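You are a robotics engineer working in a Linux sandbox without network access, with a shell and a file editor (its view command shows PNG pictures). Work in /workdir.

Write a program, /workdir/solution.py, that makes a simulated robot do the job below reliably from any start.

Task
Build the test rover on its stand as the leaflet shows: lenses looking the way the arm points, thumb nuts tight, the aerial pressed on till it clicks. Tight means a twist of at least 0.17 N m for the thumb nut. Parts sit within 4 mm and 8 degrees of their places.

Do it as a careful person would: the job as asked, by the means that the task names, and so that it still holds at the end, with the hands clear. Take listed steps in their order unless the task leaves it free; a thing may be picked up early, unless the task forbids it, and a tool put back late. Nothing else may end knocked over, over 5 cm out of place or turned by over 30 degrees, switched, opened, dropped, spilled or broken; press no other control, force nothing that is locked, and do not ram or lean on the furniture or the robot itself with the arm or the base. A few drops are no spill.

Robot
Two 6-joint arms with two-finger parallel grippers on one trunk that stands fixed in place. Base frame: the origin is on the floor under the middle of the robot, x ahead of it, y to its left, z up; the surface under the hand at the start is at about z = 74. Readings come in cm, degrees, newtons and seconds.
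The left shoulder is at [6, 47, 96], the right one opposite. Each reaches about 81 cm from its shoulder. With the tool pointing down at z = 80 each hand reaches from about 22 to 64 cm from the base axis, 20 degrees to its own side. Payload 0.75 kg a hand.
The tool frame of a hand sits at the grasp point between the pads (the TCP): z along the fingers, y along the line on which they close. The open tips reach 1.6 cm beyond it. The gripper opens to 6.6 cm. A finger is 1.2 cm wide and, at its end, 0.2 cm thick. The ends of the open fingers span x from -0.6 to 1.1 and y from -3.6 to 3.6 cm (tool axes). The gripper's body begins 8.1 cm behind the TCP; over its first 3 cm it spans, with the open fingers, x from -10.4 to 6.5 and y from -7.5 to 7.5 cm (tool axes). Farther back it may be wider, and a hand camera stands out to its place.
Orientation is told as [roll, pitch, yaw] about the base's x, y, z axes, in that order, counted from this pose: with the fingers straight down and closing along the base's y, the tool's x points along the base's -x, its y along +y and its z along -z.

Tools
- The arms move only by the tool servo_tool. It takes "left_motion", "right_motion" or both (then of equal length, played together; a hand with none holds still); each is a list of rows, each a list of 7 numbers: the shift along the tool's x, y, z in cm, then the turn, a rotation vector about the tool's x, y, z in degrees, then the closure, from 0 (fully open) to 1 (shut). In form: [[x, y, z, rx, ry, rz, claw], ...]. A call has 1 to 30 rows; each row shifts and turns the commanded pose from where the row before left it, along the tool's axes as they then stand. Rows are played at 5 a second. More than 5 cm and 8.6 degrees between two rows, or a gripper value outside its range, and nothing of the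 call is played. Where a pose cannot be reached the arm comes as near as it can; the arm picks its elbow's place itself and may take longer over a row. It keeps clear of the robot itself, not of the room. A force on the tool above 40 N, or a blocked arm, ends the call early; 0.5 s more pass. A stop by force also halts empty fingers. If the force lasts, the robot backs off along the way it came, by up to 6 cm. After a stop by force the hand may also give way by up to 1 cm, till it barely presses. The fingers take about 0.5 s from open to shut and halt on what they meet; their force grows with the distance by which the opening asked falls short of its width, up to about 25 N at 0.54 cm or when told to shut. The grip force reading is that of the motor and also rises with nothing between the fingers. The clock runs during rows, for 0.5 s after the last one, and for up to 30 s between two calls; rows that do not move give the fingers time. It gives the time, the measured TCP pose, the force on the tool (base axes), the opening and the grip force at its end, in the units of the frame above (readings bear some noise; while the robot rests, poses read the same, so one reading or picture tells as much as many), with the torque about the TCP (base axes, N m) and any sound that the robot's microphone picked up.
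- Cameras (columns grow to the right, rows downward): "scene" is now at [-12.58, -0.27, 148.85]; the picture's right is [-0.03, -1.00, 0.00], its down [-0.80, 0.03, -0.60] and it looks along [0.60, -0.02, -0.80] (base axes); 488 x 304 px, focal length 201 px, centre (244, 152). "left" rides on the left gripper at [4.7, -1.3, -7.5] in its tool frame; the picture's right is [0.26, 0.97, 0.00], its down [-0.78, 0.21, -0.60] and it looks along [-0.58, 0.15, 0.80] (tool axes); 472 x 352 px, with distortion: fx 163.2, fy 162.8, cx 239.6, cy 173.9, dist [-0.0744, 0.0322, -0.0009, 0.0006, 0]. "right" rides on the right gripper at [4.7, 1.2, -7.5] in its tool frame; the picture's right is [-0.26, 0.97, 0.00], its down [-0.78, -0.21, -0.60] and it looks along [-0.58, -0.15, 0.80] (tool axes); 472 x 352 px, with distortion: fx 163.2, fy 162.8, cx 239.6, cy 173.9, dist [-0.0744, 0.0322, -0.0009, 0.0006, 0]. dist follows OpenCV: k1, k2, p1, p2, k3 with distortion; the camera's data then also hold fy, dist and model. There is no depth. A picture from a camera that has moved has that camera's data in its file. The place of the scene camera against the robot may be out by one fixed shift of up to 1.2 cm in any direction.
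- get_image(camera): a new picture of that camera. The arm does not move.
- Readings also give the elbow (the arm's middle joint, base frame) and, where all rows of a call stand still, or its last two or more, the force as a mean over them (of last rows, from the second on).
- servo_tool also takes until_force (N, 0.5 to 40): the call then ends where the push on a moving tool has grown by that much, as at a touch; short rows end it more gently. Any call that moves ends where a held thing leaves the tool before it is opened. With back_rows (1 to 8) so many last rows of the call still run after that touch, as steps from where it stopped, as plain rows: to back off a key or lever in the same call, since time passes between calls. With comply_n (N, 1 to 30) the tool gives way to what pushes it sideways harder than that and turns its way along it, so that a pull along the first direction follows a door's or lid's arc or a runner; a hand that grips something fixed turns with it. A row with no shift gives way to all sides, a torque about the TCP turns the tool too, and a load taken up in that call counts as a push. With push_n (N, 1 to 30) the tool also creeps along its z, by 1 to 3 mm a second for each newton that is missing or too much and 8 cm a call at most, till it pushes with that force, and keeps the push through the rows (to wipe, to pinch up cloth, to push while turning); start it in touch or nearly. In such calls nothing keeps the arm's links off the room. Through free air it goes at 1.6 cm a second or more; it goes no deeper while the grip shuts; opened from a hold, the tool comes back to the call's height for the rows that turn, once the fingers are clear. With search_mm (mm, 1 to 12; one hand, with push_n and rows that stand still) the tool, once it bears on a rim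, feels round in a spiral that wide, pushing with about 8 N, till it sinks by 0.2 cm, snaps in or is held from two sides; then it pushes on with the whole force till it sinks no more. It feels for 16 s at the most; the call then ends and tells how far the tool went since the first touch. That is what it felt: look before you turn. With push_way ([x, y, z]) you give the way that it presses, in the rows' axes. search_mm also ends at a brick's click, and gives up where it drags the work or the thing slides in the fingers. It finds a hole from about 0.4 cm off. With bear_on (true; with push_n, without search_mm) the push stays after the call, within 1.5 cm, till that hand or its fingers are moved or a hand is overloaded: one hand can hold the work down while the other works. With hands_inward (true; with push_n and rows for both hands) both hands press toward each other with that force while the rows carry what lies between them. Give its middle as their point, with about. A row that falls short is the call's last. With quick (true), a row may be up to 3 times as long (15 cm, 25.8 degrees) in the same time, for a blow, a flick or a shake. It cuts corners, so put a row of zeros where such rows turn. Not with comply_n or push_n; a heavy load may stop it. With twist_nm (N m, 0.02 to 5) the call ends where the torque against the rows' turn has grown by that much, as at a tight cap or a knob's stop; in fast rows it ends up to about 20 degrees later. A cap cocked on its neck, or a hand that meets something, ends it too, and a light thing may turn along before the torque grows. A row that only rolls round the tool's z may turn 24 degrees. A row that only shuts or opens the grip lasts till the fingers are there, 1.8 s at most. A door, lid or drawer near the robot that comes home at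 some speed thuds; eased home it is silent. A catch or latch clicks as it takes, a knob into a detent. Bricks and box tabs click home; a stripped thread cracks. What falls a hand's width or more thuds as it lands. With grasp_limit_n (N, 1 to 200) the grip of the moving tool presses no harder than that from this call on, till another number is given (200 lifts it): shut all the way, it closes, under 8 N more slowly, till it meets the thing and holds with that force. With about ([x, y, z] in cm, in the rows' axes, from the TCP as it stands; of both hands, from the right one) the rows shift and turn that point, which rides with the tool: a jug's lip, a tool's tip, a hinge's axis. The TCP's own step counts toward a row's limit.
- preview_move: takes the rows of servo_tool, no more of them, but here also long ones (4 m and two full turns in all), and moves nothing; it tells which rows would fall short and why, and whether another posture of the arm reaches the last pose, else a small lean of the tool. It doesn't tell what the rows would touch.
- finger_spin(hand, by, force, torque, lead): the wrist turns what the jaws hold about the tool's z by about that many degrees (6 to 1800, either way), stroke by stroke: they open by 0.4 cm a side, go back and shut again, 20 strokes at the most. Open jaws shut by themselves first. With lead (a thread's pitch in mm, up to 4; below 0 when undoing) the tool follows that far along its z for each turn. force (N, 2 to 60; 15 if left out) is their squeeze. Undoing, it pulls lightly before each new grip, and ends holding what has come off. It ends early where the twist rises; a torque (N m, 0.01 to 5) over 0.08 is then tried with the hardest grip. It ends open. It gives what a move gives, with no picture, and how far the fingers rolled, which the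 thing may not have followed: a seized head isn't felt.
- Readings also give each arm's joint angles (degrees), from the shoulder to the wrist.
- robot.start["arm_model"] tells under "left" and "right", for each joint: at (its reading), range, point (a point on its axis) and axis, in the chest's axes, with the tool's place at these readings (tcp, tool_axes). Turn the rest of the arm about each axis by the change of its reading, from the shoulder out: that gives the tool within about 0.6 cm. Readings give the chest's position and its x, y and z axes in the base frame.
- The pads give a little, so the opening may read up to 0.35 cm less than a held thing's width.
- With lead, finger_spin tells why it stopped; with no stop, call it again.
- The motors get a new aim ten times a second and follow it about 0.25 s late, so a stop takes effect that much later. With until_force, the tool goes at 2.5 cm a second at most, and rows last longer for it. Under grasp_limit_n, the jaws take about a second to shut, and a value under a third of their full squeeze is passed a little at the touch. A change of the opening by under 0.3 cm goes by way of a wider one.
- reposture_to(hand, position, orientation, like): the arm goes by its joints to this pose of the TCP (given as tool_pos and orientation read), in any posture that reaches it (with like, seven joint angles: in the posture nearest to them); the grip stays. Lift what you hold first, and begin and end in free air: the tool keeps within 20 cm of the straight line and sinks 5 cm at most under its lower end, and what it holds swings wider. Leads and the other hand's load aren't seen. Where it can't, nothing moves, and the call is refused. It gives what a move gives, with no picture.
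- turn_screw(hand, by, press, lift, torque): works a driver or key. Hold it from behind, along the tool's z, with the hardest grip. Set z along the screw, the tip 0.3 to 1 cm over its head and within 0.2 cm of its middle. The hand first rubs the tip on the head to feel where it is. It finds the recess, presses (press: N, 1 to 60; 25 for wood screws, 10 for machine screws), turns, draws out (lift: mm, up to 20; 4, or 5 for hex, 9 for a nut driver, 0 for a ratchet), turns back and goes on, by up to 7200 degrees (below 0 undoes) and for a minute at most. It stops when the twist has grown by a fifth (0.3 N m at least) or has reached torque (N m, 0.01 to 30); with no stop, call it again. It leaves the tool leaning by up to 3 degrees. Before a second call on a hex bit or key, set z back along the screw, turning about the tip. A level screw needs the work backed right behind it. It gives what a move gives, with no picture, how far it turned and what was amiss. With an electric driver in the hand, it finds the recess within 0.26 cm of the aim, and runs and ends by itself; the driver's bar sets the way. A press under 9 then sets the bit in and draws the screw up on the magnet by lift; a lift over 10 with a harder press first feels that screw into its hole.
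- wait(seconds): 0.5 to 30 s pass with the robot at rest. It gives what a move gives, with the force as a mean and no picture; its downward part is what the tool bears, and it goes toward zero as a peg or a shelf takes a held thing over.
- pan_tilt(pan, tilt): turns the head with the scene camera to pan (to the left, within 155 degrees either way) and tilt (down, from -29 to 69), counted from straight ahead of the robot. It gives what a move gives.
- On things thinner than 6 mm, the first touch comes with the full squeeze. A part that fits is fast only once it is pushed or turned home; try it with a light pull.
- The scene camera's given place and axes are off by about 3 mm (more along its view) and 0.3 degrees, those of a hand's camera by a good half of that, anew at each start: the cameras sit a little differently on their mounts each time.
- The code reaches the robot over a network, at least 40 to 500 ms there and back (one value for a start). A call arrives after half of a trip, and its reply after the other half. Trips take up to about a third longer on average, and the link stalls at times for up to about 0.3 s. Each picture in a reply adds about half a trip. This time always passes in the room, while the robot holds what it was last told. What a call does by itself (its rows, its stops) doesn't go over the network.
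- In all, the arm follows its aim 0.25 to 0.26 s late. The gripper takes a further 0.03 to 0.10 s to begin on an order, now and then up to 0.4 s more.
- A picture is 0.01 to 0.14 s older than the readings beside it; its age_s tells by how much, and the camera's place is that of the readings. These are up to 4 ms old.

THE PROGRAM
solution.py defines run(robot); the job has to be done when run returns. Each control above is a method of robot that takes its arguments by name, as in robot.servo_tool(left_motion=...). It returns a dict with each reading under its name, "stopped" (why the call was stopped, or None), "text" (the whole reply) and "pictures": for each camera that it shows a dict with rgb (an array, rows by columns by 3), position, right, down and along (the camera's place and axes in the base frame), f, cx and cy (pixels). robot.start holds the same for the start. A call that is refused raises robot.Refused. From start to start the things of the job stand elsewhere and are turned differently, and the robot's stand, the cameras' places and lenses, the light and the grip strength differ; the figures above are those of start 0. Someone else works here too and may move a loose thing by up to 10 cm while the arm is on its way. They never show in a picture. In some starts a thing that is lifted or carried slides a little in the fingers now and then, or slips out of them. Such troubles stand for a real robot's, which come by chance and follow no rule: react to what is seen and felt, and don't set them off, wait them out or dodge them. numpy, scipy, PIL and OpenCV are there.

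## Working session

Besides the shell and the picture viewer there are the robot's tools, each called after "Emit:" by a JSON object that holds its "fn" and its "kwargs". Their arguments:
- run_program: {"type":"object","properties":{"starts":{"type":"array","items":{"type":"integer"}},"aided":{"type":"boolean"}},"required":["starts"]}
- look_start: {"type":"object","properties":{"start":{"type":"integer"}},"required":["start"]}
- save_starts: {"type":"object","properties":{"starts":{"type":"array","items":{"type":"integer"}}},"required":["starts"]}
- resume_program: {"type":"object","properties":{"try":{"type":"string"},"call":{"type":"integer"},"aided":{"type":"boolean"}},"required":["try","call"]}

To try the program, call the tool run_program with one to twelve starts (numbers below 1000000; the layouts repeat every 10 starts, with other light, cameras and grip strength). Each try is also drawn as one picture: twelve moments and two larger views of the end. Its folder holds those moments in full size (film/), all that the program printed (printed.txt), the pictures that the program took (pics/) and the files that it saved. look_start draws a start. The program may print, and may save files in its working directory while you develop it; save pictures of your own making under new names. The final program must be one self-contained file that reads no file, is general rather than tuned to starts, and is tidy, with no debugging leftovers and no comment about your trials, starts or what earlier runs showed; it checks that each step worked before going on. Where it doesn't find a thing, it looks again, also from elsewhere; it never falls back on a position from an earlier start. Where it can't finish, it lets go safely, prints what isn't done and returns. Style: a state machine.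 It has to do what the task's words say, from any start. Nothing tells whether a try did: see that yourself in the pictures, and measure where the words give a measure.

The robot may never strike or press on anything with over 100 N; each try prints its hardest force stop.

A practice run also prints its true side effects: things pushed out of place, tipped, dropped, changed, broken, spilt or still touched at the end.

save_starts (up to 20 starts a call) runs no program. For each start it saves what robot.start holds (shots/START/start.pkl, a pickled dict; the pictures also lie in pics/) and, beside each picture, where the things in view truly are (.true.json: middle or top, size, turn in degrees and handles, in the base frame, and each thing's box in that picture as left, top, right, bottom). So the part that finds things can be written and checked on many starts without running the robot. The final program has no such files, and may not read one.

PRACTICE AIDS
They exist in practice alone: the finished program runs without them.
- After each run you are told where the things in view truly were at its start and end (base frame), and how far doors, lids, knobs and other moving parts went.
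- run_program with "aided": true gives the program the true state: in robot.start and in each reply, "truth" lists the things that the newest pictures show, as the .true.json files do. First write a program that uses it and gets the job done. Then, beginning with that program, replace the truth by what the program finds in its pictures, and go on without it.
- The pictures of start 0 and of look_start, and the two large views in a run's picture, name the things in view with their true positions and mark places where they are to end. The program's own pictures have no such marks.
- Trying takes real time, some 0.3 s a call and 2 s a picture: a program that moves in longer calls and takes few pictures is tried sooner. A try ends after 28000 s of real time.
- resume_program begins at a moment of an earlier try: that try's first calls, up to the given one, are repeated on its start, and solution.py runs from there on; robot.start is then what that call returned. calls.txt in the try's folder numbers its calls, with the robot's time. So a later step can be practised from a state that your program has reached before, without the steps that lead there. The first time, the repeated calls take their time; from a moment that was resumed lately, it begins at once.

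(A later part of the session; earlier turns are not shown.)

```bash
cd /workdir; head -c 29000 src/80_build.py
```

```text
# ---------------------------------------------------------------- the state machine

NUT_OPENING, RAKE_STROKE = 4.2, 7
MOST_TROUBLES = 7
# What a part is taken for.
FIT, ASIDE, RAKE = range(3)


class Builder:
    """Each state is a method that does one step and gives the next state."""

    def __init__(self, robot):
        self.robot = robot
        self.world = World([Arm(side, robot.start) for side in ("left", "right")], shift(-55, 0, -MAT_HEIGHT))
        self.mover = Mover(robot, self.world)
        self.scout = Scout(self.mover)
        self.job = self.part = self.route = self.stranded = None
        self.purpose, self.troubles, self.toppling, self.unfound, self.located = FIT, Counter(), [], 0, False

    def run(self, state):
        while state:
            try:
                state = state()
            except (Trouble, ValueError, self.robot.Refused):
                DEV_TROUBLE(__import__("sys").exc_info()[1])  # DEV
                self.troubles[self.task] += 1
                excess = self.troubles[self.task] - MOST_TROUBLES
                state = self.recover if excess < 5 else self.let_go if excess < 8 else self.report

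    # ---- bookkeeping

    @property
    def task(self):
        """What a trouble counts against."""
        return self.part if self.part and self.purpose != FIT else self.job

    def route_to_seat(self, part, job, regrips=3):
        return Planner(self.world, part, shift(z=job.kind.proud) @ self.world.seat(job) @ job.kind.twins).route(regrips)

    def route_aside(self, part):
        """The way to a free holder or, failing that, to a place on the mat where it can be taken again."""
        ghosts = [self.world.ghost(job) for job in self.world.open_jobs()]
        found = [Planner(self.world, part, vacant(self.world, part, part.kind.homes), ghosts).route(0)]
        for room, regrips in ((3.5, 0), (2, 0), (1, 0), (1.5, 3)):
            if found[-1][0] > 20:
                found.append(Planner(self.world, part, resting_poses(self.world, part, room, ghosts), ghosts).route(regrips))
        return min(found, key=lambda way: way[0])

    def route_to_rake(self):
        starts = rake_line(self.world, self.stranded)
        planner = Planner(self.world, self.part, starts @ MAST.twins)
        planner.costs[1:] += Planner(self.world, self.part, starts @ shift(RAKE_STROKE) @ MAST.twins).costs[1:] / 2
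        return planner.route()

    def first_of(self, parts, jobs):
        """Shares out parts among jobs. The hardest goes first, while the easy seats can still serve as holders."""
        costs = np.array([[min(self.route_to_seat(part, job, 0)[0], 20) if part.kind is job.kind else 999
                           for job in jobs] for part in parts])
        blocks = np.array([[clearance([self.world.ghost(job)], carry(part.pose, part.shape.edges), 0, 2) < 1.5
                            for job in jobs] for part in parts])
        hindered = blocks.sum(0) > blocks

        def urgency(pair):
            part, job = parts[pair[0]], jobs[pair[1]]
            far = norm(self.world.seat(job)[:3, 3] - part.centre) / 10 + self.world.seat(job)[0, 3] / 5
            balancing = part.kind is LEG and part.pose[2, 2] > 0.98 and part.pose[2, 3] < 7.8
            return (costs[pair] < 999, -(part.moves // 3), not hindered[pair], blocks[pair[0]].any(), balancing,
                    costs[pair] + far - 5 * self.troubles[job] - 8 * part.moves)

        row, column = max(zip(*linear_sum_assignment(costs + 30 * hindered * blocks.any(1)[:, None])), key=urgency)
        return parts[row], jobs[column]

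    def begin(self, part, purpose):
        self.part, self.purpose = part, purpose
        part.moves += 1
        return self.plan if part.kind.at_home(part.pose) and part.moves == 1 else self.inspect

    # ---- states

    def locate(self):
        """Finds the bench with the scene camera, once the arms are out of its sight."""
        for arm in self.world.arms:
            self.mover.park(arm)
        for pan, tilt in ((0, 53), (-15, 48), (15, 48), (0, 60), (0, 40)):
            self.robot.pan_tilt(pan=pan, tilt=tilt)
            base = find_bench(self.robot.get_image(camera="scene")["pictures"]["scene"], self.world.fixed)
            if base is not None:
                self.world.place(base)
                self.located = True
                return self.survey
        print("The stand was not found.")
        return self.report

    def survey(self):
        """Learns the arms' errors from the sight of the stand, and finds the parts."""
        for arm in self.world.arms:
            if self.scout.face(np.array([-6, 0, 2]), 34, (), [arm]):
                self.mover.look(arm)
        for _ in range(2):
            self.scout.search()
        self.toppling = unsteady(self.world)
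        return self.begin(self.toppling.pop(0), ASIDE) if self.toppling else self.choose

    def choose(self):
        """Takes a job of the first open step, after clearing away what would hinder it."""
        self.part = None
        jobs = [job for step in self.world.open_steps()[:1] for job in step if self.troubles[job] < MOST_TROUBLES]
        if (not jobs or jobs[0].kind is DECK) and not all(part.reviewed for part in self.world.fitted):
            return self.review
        if not jobs:
            return self.finish
        for part in self.world.fitted:
            if part.job in jobs:
                self.part, self.job = part, part.job
                return self.tighten
        self.job = jobs[0]
        self.scout.follow_up()
        if self.world.missing > self.unfound:
            return self.search
        self.unfound = self.world.missing
        for part in sorted(self.world.loose, key=lambda part: part.moves):
            if part.moves < 4 and in_the_way(self.world, part):
                return self.begin(part, ASIDE)
        parts = [part for part in self.world.loose if any(part.kind is job.kind for job in jobs)]
        if not parts:
            self.troubles[self.job] += 2
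            return self.search
        part, self.job = self.first_of(parts, jobs)
        return self.begin(part, FIT)

    def search(self):
        self.scout.search()
        self.unfound = self.world.missing
        return self.choose

    def inspect(self):
        if not self.scout.inspect(self.part):
            raise Trouble("the part is not where it was")
        return self.plan

    def plan(self):
        part, held = self.part, self.world.holder(self.part)
        if self.purpose == FIT and not held and part.kind is not WHIP and self.world.sits(part, self.job):
            part.job = self.job
            return self.choose
        if self.purpose == RAKE:
            _, self.route = self.route_to_rake()
        else:
            _, self.route = self.route_to_seat(part, self.job) if self.purpose == FIT else self.route_aside(part)
        if part.kind is NUT and not held and part.centre[0] > 6 and abs(part.centre[1]) < 14 and part.pushes < 8:
            for mast in self.world.loose if part.shunned or not self.route else ():
                if mast.kind is MAST:
                    self.stranded, part.shunned = part, []
                    return self.begin(mast, RAKE)
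        if not self.route:
            part.dead_ends += 1
            if held and self.purpose == RAKE:
                self.purpose = ASIDE
            raise Trouble("no way to bring it there")
        if not held:
            return self.pick
        last = (self.fit, self.set_down, self.rake)[self.purpose]
        return {AIR: self.hand_over, REST: self.set_down, SEAT: last}[self.route[0].station.role]

    def pick(self):
        arm = self.route[0].arm
        self.mover.park(self.world.other(arm))
        self.take(self.route[0])
        clear = shift(z=lift_for(self.world, self.part, self.part.pose)) @ arm.tool
        depth = Descent(self.mover, arm, self.part.pose).depth
        if depth:
            self.mover.draw(arm, depth - 0.4)
        self.mover.slide(arm, clear)
        if (clear - arm.tool)[2, 3] > 1.3:
            self.mover.draw(arm, (clear - arm.tool)[2, 3] - 0.4)
        self.watch(arm)
        while self.toppling:
            self.scout.inspect(self.toppling.pop())
        return self.plan

    def hand_over(self):
        (giver, _, _, station), stage = self.route[:2]
        self.mover.park(stage.arm)
        self.mover.travel(giver, giver.solve(station.pose @ giver.grip))
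        self.watch(giver)
        self.take(stage)
        self.mover.open(giver, giver.width + PLAY + 0.3)
        self.mover.slide(giver, giver.tool @ shift(z=-STAND_OFF))
        self.mover.park(giver)
        self.watch(stage.arm)
        return self.plan

    def set_down(self):
        arm, _, _, station = self.route[0]
        if station.role == REST:
            self.part.shunned.append(arm.grip)
            self.troubles[self.task] += 0.4
        self.lower(arm, station.pose)
        if self.release(arm) < 0.55:
            self.part.misses = 2
        return self.choose if station.role == SEAT else self.inspect if self.part.misses else self.plan

    def rake(self):
        """Pushes a nut that no hand can get at along the back of the stand, with the foot of the mast."""
        (arm, _, _, station), nut, mover = self.route[0], self.stranded, self.mover
        way = rake_line(self.world, nut)[:3, 0]
        mover.park(self.world.other(arm))
        mover.travel(arm, arm.solve(shift(z=7) @ station.pose @ arm.grip))
        if not nut.pushes:
            self.post_lookout(arm)
        for height in (2.5, 0):
            self.watch(arm)
            mover.park(self.world.other(arm))
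            mover.slide(arm, shift(z=height + 0.5) @ station.pose @ arm.grip)
        mover.approach(arm, [station.pose @ arm.grip] * 2)
        mover.slide(arm, shift(*RAKE_STROKE * way) @ station.pose @ arm.grip, 0.12)
        mover.slide(arm, shift(*8 * EZ - way) @ arm.tool)
        nut.pose, nut.pushes = shift(*(RAKE_STROKE - 1) * way) @ nut.pose, nut.pushes + 1
        if not self.scout.inspect(nut) or nut.pushes >= 8 or pick_cost(self.world, nut, nut.pose) < 9:
            self.purpose = ASIDE
        return self.plan

    def fit(self):
        self.lower(self.route[0].arm, self.route[0].station.pose)
        return self.click if self.part.kind is WHIP else self.check

    def click(self):
        """Presses the aerial on, harder and harder, till it clicks."""
        for _ in range(7):
            self.mover.press(self.world.holder(self.part), self.part.centre, 3)
            if self.mover.clicked:
                self.part.fast = True
                return self.check
        raise Trouble("it does not click")

    def check(self):
        self.part.job, self.part.reviewed = self.job, self.part.kind in (DECK, NUT)
        if self.release(self.world.holder(self.part)) < 0.55 or not self.world.sits(self.part, self.job):
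            self.verify(self.part)
        return self.choose

    def review(self):
        """Looks over what is fitted, before the deck covers it and at the end."""
        parts, views = [part for part in self.world.fitted if not part.reviewed], []
        for part in parts:
            self.world.loosen([part], spread(1, 0.08))
        for y in (7, -7):
            views += self.scout.view(np.array([0, y, 9]), 24, views)
        for part in parts:
            self.job, part.reviewed = part.job, True
            if part.kind is WHIP and not self.mover.clicked:
                part.job, part.fast = None, False
            elif part.misses or not self.world.sits(part, part.job):
                self.verify(part)
        return self.choose

    def tighten(self):
        """Screws the nut down, stroke by stroke, till it holds against more than the twist that counts as tight."""
        nut, mover = self.part, self.mover
        arm, grips = widest_swing(self.world, nut, NUT_OPENING)
        mover.park(self.world.other(arm))
        mover.open(arm, NUT_OPENING)
        mover.travel(arm, arm.solve(shift(*nut.pose[:3, 3] + 2 * EZ) @ grips[0]))
        if self.look(arm) < 0.5:
            self.verify(nut)
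            raise Trouble("the nut was not seen")
        turned, stalls = 0, 0
        while stalls < 3 and turned < 3100:
            angle, stalled = self.stroke(arm, grips, (0, 1 / 3, 2 / 3)[stalls], 1, 0.21)
            turned, stalls = turned + angle, (stalls + 1 if angle < 60 else 1) if stalled else 0
        nut.fast = stalls == 3 or any(self.stroke(arm, grips, 0.5, 0.5, 0.17)[1] for _ in range(4))
        mover.slide(arm, shift(z=2) @ arm.tool @ shift(z=-3))
        self.world.loosen([nut], spread(0, (0, 0, 0.4)))
        self.world.nudge()
        mover.look(arm)
        DEV_SAY("  NUT at", (nut.pose - self.world.seat(self.job))[:3, 3], turned, stalls, nut.fast)  # DEV
        if not nut.fast:
            raise Trouble("the nut does not get tight")
        return self.choose

    def recover(self):
        """Gets the hands clear, and goes on with what they still hold."""
        holder = self.world.holder(self.part)
        if holder and holder.width < max(self.part.kind.thinnest - 0.35, 0.03):
            holder.part, holder, self.part.misses = None, None, 2
        for arm in sorted(self.world.arms, key=lambda arm: arm is holder):
            self.mover.withdraw(arm)
        self.world.nudge()
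        self.world.loosen([self.world.stand] + self.world.fitted, SHOVED / 10)
        if not holder:
            return self.choose if self.located else self.locate
        if self.troubles[self.task] >= MOST_TROUBLES:
            self.purpose = ASIDE
        self.watch(holder)
        return self.plan

    def let_go(self):
        """Lets a part that can be brought nowhere down till it rests."""
        arm = self.world.holder(self.part)
        if arm:
            Descent(self.mover, arm, shift(z=-30) @ self.part.pose).sink(0, 0.3)
            self.release(arm)
        return self.finish

    def finish(self):
        for arm in self.world.arms:
            self.mover.park(arm)
        return self.report

    def report(self):
        for name, count in Counter(job.kind.name for step in self.world.open_steps() for job in step).items():
            print(f"Not done: {count} x {name}")

    # ---- handling

    def opening(self, tool, width):
        """The widest opening for which there is room on the way to a grip."""
        widths = np.minimum(width + np.array([PLAY, 1.7, 2.4, 3.4]), WIDE_OPEN)
        tools = tool @ frame(position=np.outer((0, -1.5, -3, -STAND_OFF), EZ))
        gaps = hand_gaps(self.world.obstacles(), tools[:, None], widths, 0.8).min(0)
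        return widths[gaps > gaps.max() - 0.05][-1]

    def backing(self, *contours):
        """How well pictures bear out the part's pose."""
        backings, counts = zip((0.6, 8), *(contour.backing(self.part) if contour else (0, 99) for contour in contours))
        return np.average(backings, weights=np.minimum(counts, 80))

    def look(self, arm):
        return self.backing(self.mover.look(arm))

    def post_lookout(self, arm):
        """Brings the other hand to where its camera sees the held part from a new side."""
        before = [eye.frames(eye.joints)[2][:3, 3] for eye in self.world.arms]
        for distance in (16, 19, 23, 28):
            if self.scout.face(self.part.pose[:3, 3], distance, before, [self.world.other(arm)]):
                break

    def watch(self, arm, pushed=False):
        """Looks at what the hand holds, which may have slid or swung in the fingers. A lookout looks too."""
        before, eyes = arm.grip, [eye for eye in (arm, self.world.other(arm)) if eye is arm or not eye.parked]
        self.world.loosen([self.part], arm.slack(4 if pushed else 1.5, 0.25))
        seen = [contour for contour in map(self.mover.look, eyes) if contour and contour.backing(self.part)[1] > 10]
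        if seen and self.backing(*seen) < 0.68 and self.scout.find_in_hand(arm, seen):
            self.world.restart(self.part, arm.slack())
            seen = list(map(self.mover.look, eyes))
        self.part.proven |= self.backing(*seen) > 0.75
        if angle_between(before, arm.grip) > 12:
            raise Trouble("it has turned in the fingers")

    def take(self, stage):
        arm, part, mover = stage.arm, self.part, self.mover
        giver = self.world.holder(part)
        mover.open(arm, stage.width + 1.5 if giver else self.opening(part.pose @ stage.grip, stage.width))
        mover.travel(arm, arm.solve(part.pose @ stage.grip @ shift(z=-STAND_OFF)))
        part.shunned.append(stage.grip)
        for backs in ((4.2, 2.8), (1.7, 0.7, 0)):
            self.world.loosen([part], NUDGED)
            if self.look(arm) < 0.5:
                raise Trouble("the part is not where it was")
            mover.approach(arm, [part.pose @ stage.grip @ shift(z=-back) for back in backs])
        mover.send(arm, [arm.aim] * 5, np.r_[np.linspace(arm.claw, claw_for(stage.width - 0.4), 4)[1:], 1, 1])
        if not max(stage.width - 0.6, 0.03) < arm.width < stage.width + 0.3:
            raise Trouble("the grip missed")
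        part.shunned.pop()
        if giver:
            giver.part = None
        off = twist_between(np.eye(4), inverse(part.pose @ stage.grip) @ arm.tool, np.zeros(3))
        arm.part, arm.grip = part, stage.grip @ screw(off * (0, 1, 0, 1, 0, 1))
        self.world.restart(part, arm.slack())

    def lower(self, arm, pose):
        """Brings the held part over a place and down into it, feeling for the hole where it meets the rim."""
        mover, way = self.mover, Descent(self.mover, arm, pose)
        mover.park(self.world.other(arm))
        lift = lift_for(self.world, self.part, way.target)
        hovers = arm.solve(np.array([way.tool_at(height) for height in (max(lift, way.depth + 3), lift)]))
        mover.travel(arm, hovers[int(np.isinf(strain(hovers[0])))])
        self.watch(arm)
        if way.height > way.depth + 3.5:
            mover.slide(arm, way.tool_at(way.depth + 2.8))
        mover.approach(arm, [way.tool_at(way.depth + height) for height in (HOVER, 1.6)])
        if way.depth:
            self.post_lookout(arm)
        self.watch(arm)
        for attempt in range(12):
            way.sink(way.depth - 0.6, way.give if way.depth else 0.3)
            if not way.depth and way.height < 0.4 + 0.4 * attempt:
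                return
            self.world.nudge(0.25)
            self.watch(arm, way.lag > 0.15)
            if way.height < way.depth - 0.35 and self.push_home(way):
                return
            way.missed()
            if attempt % 3 == 1 and way.depth:
                self.post_lookout(arm)
            if attempt % 3 == 1 or self.part.kind is HEAD:
                self.world.nudge(0.25)
                self.watch(arm)
        self.part.shunned.append(arm.grip)
        raise Trouble("it does not go in")

    def push_home(self, way):
        """Takes a part that has entered its hole to the bottom, shaking it where it binds. Tells whether it is there."""
        for _ in range(3):
            way.sink(-0.3, way.give + 0.15)
            if way.height > 0.15:
                self.mover.wiggle(way.arm)
            self.world.nudge()
            self.watch(way.arm, True)
            if not 0.22 < way.height < way.depth - 0.3:
                break
            way.ease(shift(z=way.height) @ way.target @ way.arm.grip)
        return way.height < min(way.depth - 0.3, 0.4)

    def release(self, arm):
        """Lets go and draws back. Gives how well a picture bears out that the part has stayed."""
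        part, mover = self.part, self.mover
        arm.part = None
        self.world.restart(part, spread(2, 0.15))
        self.world.nudge()
        mover.relax(arm)
        mover.park(self.world.other(arm))
        mover.open(arm, self.opening(arm.tool, arm.width + 0.2))
        back = straight(arm, arm.tool, arm.tool @ shift(z=-STAND_OFF))
        if self.world.room(arm, back[2:], 1).min() > -0.05:
            mover.trace(arm, [back], 0.3)
        else:
            mover.withdraw(arm)
        return self.look(arm)

    def verify(self, part):
        """Looks at a fitted part from two sides, and then afresh, before it counts as loose again."""
        self.world.loosen([part], spread(2, 0.15))
        views, part.misses = [], 1
        for distance in (21, 23):
            views += self.scout.view(part.centre, distance, views)
        if (part.misses or not self.world.sits(part, part.job)) and not (self.scout.inspect(part) and self.world.sits(part, part.job)):
            part.job, part.fast = None, not part.kind.proud
            raise Trouble("it does not sit")

    def stroke(self, arm, grips, share, pace, twist):
        """Grips the nut so far into the swing and turns it on. Gives the angle, and whether the twist stopped it."""
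        mover, tools = self.mover, shift(*self.world.seat(self.job)[:3, 3] + 0.4 * EZ) @ grips
        first = int(share * len(grips))
        back = np.linspace(angle_between(grips, arm.tool).argmin(), first, 12).round().astype(int)
        over = arm.solve(shift(z=1.8) @ tools[back])
        mover.trace(arm, [np.array([arm.joints, over[0]]), over], (0.5, 2.5), quick=True)
        mover.approach(arm, [shift(z=height) @ tools[first] for height in (0.8, 0)])
        mover.open(arm, 0)
        if abs(arm.width - NUT.holds[0].width) > 0.5:
            raise Trouble("the grip missed")
        try:
            mover.trace(arm, [arm.solve(tools[first:])], pace, twist_nm=twist)
            stalled = False
        except Stopped:
            stalled = True
        angle = 6 * (angle_between(grips, arm.tool).argmin() - first)
        DEV_SAY("  stroke", first, angle, len(grips), stalled, (arm.tool - tools[first + angle // 6])[:3, 3], arm.width, mover.reply[arm.side + "_moment"], (mover.reply["stopped"] or "")[10:90])  # DEV
        mover.open(arm, NUT_OPENING)
        return angle, stalled


def run(robot):
    builder = Builder(robot)
    builder.run(builder.locate)
DEV_TROUBLE = DEV_SAY = print  # DEV
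```

```bash
cd /workdir; cat src/70_plan.py
```

```text
# ---------------------------------------------------------------- planning

STAND_OFF, HOVER = 6, 2.2
HERE, SEAT, REST, AIR = range(4)
Station = namedtuple("Station", "role pose cost")
# One hand takes the part with this grip and opening, and brings it to the station.
Stage = namedtuple("Stage", "arm grip width station")


class Trouble(Exception):
    """A step did not work."""


def lift_for(world, part, pose):
    """How far a part has to go up from a pose till it is clear of all else."""
    heights = np.arange(max(part.kind.depth + HOVER, 3), 9)
    points = carry(frame(position=np.outer(heights, EZ)) @ pose, part.shape.hull)
    return heights[(clearance(world.obstacles(part), points, 0, 1.5) - 0.1 * heights).argmax()]


def hand_gaps(bodies, tools, widths, enough=1):
    centres = hand_balls(0)[:, :3] + np.multiply.outer(widths, (hand_balls(1) - hand_balls(0))[:, :3])
    return clearance(bodies, carry(tools, centres), hand_balls(0)[:, 3], enough)


def crowding(gaps, least=0.05):
    return np.where(gaps > least, 4 * np.clip(1 - gaps, 0, 1) ** 3 + 100 * np.maximum(-gaps, 0), np.inf)


def resting_poses(world, part, least, ghosts=(), lying=False):
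    """Poses in which a part can be left on the mat with at least this much room round it."""
    shape, poses, (beds, chances) = part.shape, [], part.shape.beds
    holder = world.holder(part)
    up = -holder.grip[:3, 2] if holder else part.pose[2, :3]
    bed = np.eye(4) if part.kind.stands and not lying else beds[(beds[:, 2, :3] @ up + 2 * chances).argmax()]
    beds = turn(EZ, np.arange(0, 360 / len(part.kind.twins) if bed[2, 2] == 1 else 360, 45)) @ shift(*-carry(bed, shape.middle)[:2]) @ bed
    bodies = world.obstacles(part)[1:] + list(ghosts)
    for y, bed in itertools.product(range(-42, 43, 6), beds):
        spots = frame(position=[(x, y + d, 0) for x in range(-20, 10 if abs(y) > 26 else 3, 2) for d in (-2, 0, 2)]) @ bed
        points = carry(spots, shape.hull)
        room = clearance(bodies, np.concatenate([points, points + 3 * EZ], 1), 0, 5)
        room = np.minimum(room, 3 * np.minimum(points[..., :2] - MAT_SPAN[0], MAT_SPAN[1] - points[..., :2]).min((1, 2)))
        if room.max() > least:
            poses.append(spots[room.argmax()])
    return poses


def vacant(world, part, poses):
    """Those of the poses that no other loose part is near."""
    others = [other for other in world.loose if other is not part]
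    return [twin for pose in poses if clearance(others, carry(pose, part.shape.edges), 0, 1) > 0.5
            for twin in pose @ part.kind.twins]


class Planner:
    """Finds the cheapest way for a part to one of its seats, by way of other grips where need be.

    Between two grips the part stands on the mat or goes from hand to hand. Costs are first
    guessed from reach alone; those along the best way are then worked out, till it stays the best.
    """

    def __init__(self, world, part, seats=(), ghosts=()):
        self.world, self.part, self.holder = world, part, world.holder(part)
        self.bodies, self.ghosts, self.seats = world.obstacles(part), list(ghosts), len(seats)
        self.grips, self.widths, self.grip_costs = part.kind.grips
        for grip in part.shunned:
            unlike = angle_between(self.grips, grip) / 30 + norm(self.grips[:, :3, 3] - grip[:3, 3], axis=1) / 3
            self.grip_costs = self.grip_costs + 4 * np.exp(-unlike ** 2)
        if self.holder:
            self.grips = np.concatenate([self.grips, [self.holder.grip]])
            self.widths, self.grip_costs = np.r_[self.widths, self.holder.width], np.r_[self.grip_costs, np.inf]
        self.stations, self.costs = [], np.zeros((0, 2, len(self.grips)), np.float32)
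        self.checked, self.paired = set(), set()
        self.add([Station(HERE, part.pose, 0)] + [Station(SEAT, seat, 0) for seat in seats])

    def add(self, stations):
        self.stations += stations
        guesses = [[self.guess(arm, station) for arm in self.world.arms] for station in stations]
        self.costs = np.concatenate([self.costs, np.float32(guesses)])

    def guess(self, arm, station):
        tools, costs = station.pose @ self.grips, np.full(len(self.grips), np.inf)
        if station.role == AIR:
            fitting = tools[:, :3, 2] @ unit((self.world.other(arm).root - arm.root)[:3, 3]) > 0.45
            costs[fitting] = 0
        else:
            sight = unit(tools[:, :3, :3] @ arm.mount[:3, 3])[:, 2]
            fitting = (tools[:, 2, 2] < 0.1) & (sight > 0)
            costs[fitting] = (2 * (1 - sight ** 2) + 2 * (1 + tools[:, 2, 2]) + abs(tools[:, 2, 1]))[fitting]
        costs[fitting] += strain(arm.solve(tools[fitting]))
        return costs

    def check(self, index):
        """Works out the costs at a station, with the ways in and out and what stands round it."""
        station = self.stations[index]
        bodies = self.bodies + (self.ghosts if station.role == SEAT or not self.seats else [])
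        lift = 0 if station.role == AIR else lift_for(self.world, self.part, station.pose)
        for arm, costs in zip(self.world.arms, self.costs[index]):
            live = np.flatnonzero(np.isfinite(costs))
            tools, gaps = station.pose @ self.grips[live], np.ones(len(live))
            held = np.isinf(self.grip_costs[live])
            least, joints = np.where(held, -0.3, max(0.05 - 0.15 * self.part.dead_ends, -0.4)), arm.solve(tools)
            for back, up, play in ((0, 0, 0), (0, 0, 1), (STAND_OFF, 0, 1), (0, 1, 0), (2, 0, 1), (4, 0, 1), (0, 0.5, 0)):
                now = np.flatnonzero((gaps > least) & np.isfinite(costs[live]))
                moved = shift(z=up * lift) @ tools[now] @ shift(z=-back)
                openings = np.minimum(self.widths[live[now]] + play * PLAY, WIDE_OPEN)
                gaps[now] = np.minimum(gaps[now], hand_gaps(bodies, moved, openings))
                there = arm.solve(moved)
                swing = abs(there - joints[now]).max(1)
                costs[live[now]] += 0.26 * strain(there) + np.where(swing < 50, 0, np.inf)
            costs[live] += crowding(gaps, least)
        self.checked.add(index)

    @cached_property
    def pairs(self):
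        """The costs of two grips at once."""
        points, ways = np.float32(self.grips[:, :3, 3]), np.float32(self.grips[:, :3, 2])
        facing = ways @ ways.T
        return np.where((cdist(points, points) > 2.5) & (facing < 0.3), 1 + facing, np.float32(np.inf))

    def pair(self, giver):
        own = hand_balls(self.widths[giver] + PLAY)
        for taker in np.flatnonzero(np.isfinite(self.pairs[giver])):
            other = hand_balls(self.widths[taker] + PLAY)
            gaps = cdist(carry(self.grips[giver], own[:, :3]), carry(self.grips[taker], other[:, :3]))
            self.pairs[giver, taker] += crowding((gaps - own[:, 3:] - other[:, 3]).min() / 2.5, 0.3)
        self.paired.add(giver)

    def stopovers(self):
        shape, bodies = self.part.shape, self.bodies
        kind = self.part.kind
        seats = [self.world.seat(job) for job in self.world.open_steps()[0] if job.kind is kind]
        rests = (resting_poses(self.world, self.part, 1.5) if kind.stands
                 else vacant(self.world, self.part, kind.homes + (seats if len(seats) > 1 else [])))
        stations = [Station(REST, pose, 5) for pose in rests]
        if self.part.pose[2, 2] < 0.7 or self.holder and self.holder.grip[2, 2] > -0.5:
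            stations += [Station(REST, pose, 7) for pose in resting_poses(self.world, self.part, 2.5, lying=True)]
        if kind is NUT:
            return stations
        middle = (self.world.arms[0].root + self.world.arms[1].root)[:3, 3] / 2
        for ahead, height, yaw in ((30, 15, 0), (34, 16, 45), (38, 20, 22), (32, 23, 67)):
            for rotation in Rotation.create_group("O").as_matrix():
                pose = (shift(middle[0] + ahead, middle[1], height) @ turn(EZ, yaw) @ turn(EY, yaw / 2)
                        @ frame(rotation) @ shift(*-shape.middle))
                if clearance(bodies, carry(pose, shape.hull), 0, 3) > 2.5:
                    stations.append(Station(AIR, pose, 8 + height / 10))
        return stations

    def regrip(self, held):
        """From the costs of holding the part, those after a regrip, and where each comes from."""
        arrive, found = self.costs + held, []
        spots = np.unique(np.round(carry(self.grips, 0.7 * EZ) / 3), axis=0, return_inverse=True)[1]
        for index, station in enumerate(self.stations):
            if station.role == REST:
                found.append((index, *np.unravel_index(arrive[index].argmin(), held.shape)))
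            for side in (0, 1) if station.role == AIR else ():
                live = np.flatnonzero(np.isfinite(arrive[index, side]))
                live = live[np.argsort(arrive[index, side, live])]
                found += [(index, side, grip) for grip in live[np.sort(np.unique(spots[live], return_index=True)[1])[:4]]]
        after, origins = np.full_like(held, np.inf), np.zeros(held.shape + (3,), int)
        for index, side, grip in found:
            costs = self.costs[index] + (arrive[index, side, grip] + self.stations[index].cost)
            if self.stations[index].role == AIR:
                costs[side], costs[1 - side] = np.inf, costs[1 - side] + self.pairs[grip]
            better = costs < after
            after[better], origins[better] = costs[better], (index, side, grip)
        return after + np.float32(self.grip_costs), origins

    def cheapest(self, regrips):
        """The cost of the best way with so many regrips, and its stations, arms and grips."""
        while True:
            held, trail = self.costs[0] + np.float32(self.grip_costs), []
            if self.holder:
                held[:], held[self.world.arms.index(self.holder), -1] = np.inf, 0
            for _ in range(regrips):
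                held, origins = self.regrip(held)
                trail.append(origins)
            totals = self.costs[1:1 + self.seats] + held
            if np.isinf(totals).all():
                return np.inf, []
            way = [np.add(np.unravel_index(totals.argmin(), totals.shape), (1, 0, 0))]
            for origins in reversed(trail):
                way.insert(0, origins[tuple(way[0][1:])])
            stations = {index for index, _, _ in way} - self.checked
            givers = {grip for index, _, grip in way if self.stations[index].role == AIR} - self.paired
            if not stations and not givers:
                return totals.min(), way
            for index in stations:
                self.check(index)
            for giver in givers:
                self.pair(giver)

    def route(self, most=3):
        """The cost and the stages of the best way."""
        best = np.inf, []
        if not self.holder:
            self.check(0)
        for regrips in range(most + 1):
            if regrips == 1:
                self.add(self.stopovers())
            best = min(best, self.cheapest(regrips), key=lambda found: found[0])
            if best[0] < 15 * (regrips + 1):
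                break
        return best[0], [Stage(self.world.arms[side], self.grips[grip], self.widths[grip], self.stations[index])
                         for index, side, grip in best[1]]


def pick_cost(world, part, pose):
    """The cost of taking a part from a pose when its turn has come."""
    ghosts, planner = world.ghosts_before(part.kind), Planner(world, Part(part.kind, pose))
    gone = [other for other in world.loose if any(other.kind is ghost.kind for ghost in ghosts)]
    planner.bodies = world.obstacles(part, *gone) + ghosts
    planner.check(0)
    return (planner.costs[0] + planner.grip_costs).min()


def in_the_way(world, part):
    """Whether a loose part would hinder the steps before its own, or be shut in by them."""
    gap = clearance(world.ghosts_before(part.kind), carry(part.pose, part.shape.edges), 0, 6)
    return gap < 0.6 or gap < 6 and pick_cost(world, part, part.pose) > 11


def unsteady(world):
    """The legs that balance on the mat. A touch on it topples them; the one nearest its edge comes first."""
    legs = [part for part in world.loose if part.kind is LEG and part.pose[2, 2] > 0.98 and part.pose[2, 3] > 7
            and not LEG.at_home(part.pose)]
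    return sorted(legs, key=lambda leg: min(MAT_SPAN[1] - (leg.centre[0], abs(leg.centre[1]))))


def rake_line(world, nut):
    """A frame just behind a nut at the back of the stand. Its x leads to the nearest place that a hand gets at."""
    x, y, z = nut.centre
    places = [(np.clip(x, 9.5, 10) if z > 0.5 else x, y + side * far) for far in range(4, 32, 3) for side in SIDES]
    to_x, to_y = next((place for place in places if abs(place[1]) < 24
                       and pick_cost(world, nut, shift(place[0] - x, place[1] - y) @ nut.pose) < 8), (10, -22))
    return shift(x, y, max(z - 0.3, 0.3)) @ turn(EZ, np.degrees(np.arctan2(to_y - y, to_x - x))) @ shift(-2.8)


def free_path(world, arm, goal):
    """Joint angles by way of which an arm gets to the goal without touching anything."""
    def shortfall(stops):
        joints = np.vstack([np.linspace(a, b, 3 + int((abs(b - a) / (1.5, 1.5, 2, 4, 4, 8)).sum()))
                            for a, b in zip(stops, stops[1:])])
        gaps = world.room(arm, joints, 2.5)
        gone = np.r_[0, norm(np.diff(arm.balls(joints, True)[0], axis=0), axis=2).mean(1).cumsum()]
        return (np.minimum(np.minimum(gaps[0] + 0.2 * gone, gaps[-1] + 0.2 * (gone[-1] - gone)), 2.5) - gaps).max()

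    start, up = arm.joints, np.array([0, -1, -0.3, 0, 0, 0])
    ways = [[start, goal]] + [[start, start + a * up, goal + b * up, goal] for a, b in sorted(
        itertools.product((3, 7, 12, 20), repeat=2), key=sum)]
    ways += [[start] + [np.clip(end + RANDOM.uniform(0, 15) * up + RANDOM.normal(0, (5, 4, 8, 10, 12, 10)),
                                LOWEST, HIGHEST) for end in (start, goal)] + [goal] for _ in range(60)]
    shortfalls = []
    for way in ways:
        shortfalls.append(shortfall(way))
        if shortfalls[-1] < 0.3:
            break
    if min(shortfalls) > 1.8:
        raise Trouble("no free path")
    return ways[np.argmin(shortfalls)][1:]


def vantage(world, arm, point, distance, before=()):
    """Joint angles from which the hand's camera has a clear sight of a point, away from places before.

    The other arm is taken to make room, unless it holds something, which it may lower.
    """
    directions = unit(EZ + RANDOM.normal(0, (0.4, 0.4, 0), (120, 3)) * RANDOM.choice((1, 3), (120, 1)))
    eyes, rays = point + distance * directions, point + directions[:, None] * np.c_[3:int(distance)]
    other = world.other(arm)
    postures = [other.joints, other.solve(shift(z=-3.5) @ other.tool)] if other.part else [PARKED]
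    others, sizes = other.balls(postures[0])
    hidden = ((clearance(world.obstacles(arm.part, other.part), rays, 0, 1) < 0.5)
              | [(cdist(ray, others) - sizes).min() < 1 for ray in rays])
    costs = 9 * hidden + sum(7 * np.exp(-norm(eyes - eye, axis=1) / 14) for eye in before) + 5 * (1 - directions[:, 2])
    cameras = np.array([shift(*eye) @ inverse(upright(direction)) for eye, direction in zip(eyes, directions)])
    tools = cameras[:, None] @ turn(EZ, range(0, 360, 20)) @ turn(EX, 158) @ inverse(arm.mount)
    joints = arm.solve(tools)
    costs = (costs[:, None] + strain(joints) + abs(joints - arm.joints).max(-1) / 60 + 3 * tools[..., 0, 1] ** 2
             + np.where((tools[..., 2, 3] > min(0.55 * distance, distance - 11.5)) & (strain(joints) < 3), 0, np.inf)).ravel()
    margin = 2.5 if arm.part else 2.8 + (WIDE_OPEN - arm.width) / 2
    for goal in joints.reshape(-1, 6)[np.argsort(costs)[:np.isfinite(costs).sum()]]:
        if all(world.room(arm, goal[None], 7, joints)[0] > margin for joints in postures):
            return goal
    return None


def widest_swing(world, nut, opening):
    """The arm, and its tool's poses about the nut, for the best clockwise stroke round the nut's axis."""
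    found = []
    for arm, tilt in itertools.product(world.arms, range(-60, 61, 10)):
        height = -0.1 + 0.85 * np.cos(np.radians(tilt)) + 0.7 * abs(np.sin(np.radians(tilt)))
        grips = shift(z=height) @ turn(EZ, -np.arange(0, 720, 6)) @ turn(EY, 180 + tilt) @ PAD @ shift(z=-0.8)
        tools = shift(*nut.pose[:3, 3]) @ grips
        joints = arm.solve(tools)
        good = ((strain(joints) < 4) & (abs(np.gradient(joints, axis=0)).max(1) < 16)
                & (hand_gaps(world.obstacles(nut), shift(z=0.2) @ tools, opening) > 0.25))
        ends = np.flatnonzero(np.diff(np.r_[0, good, 0])).reshape(-1, 2)
        found += [(min(last - first, 40) - abs(tilt) / 8, arm, grips[first:last][:46]) for first, last in ends]
    merit, arm, grips = max(found, key=lambda swing: swing[0], default=(0, None, ()))
    if len(grips) < 5:
        raise Trouble("no room to turn the nut")
    return arm, grips
```

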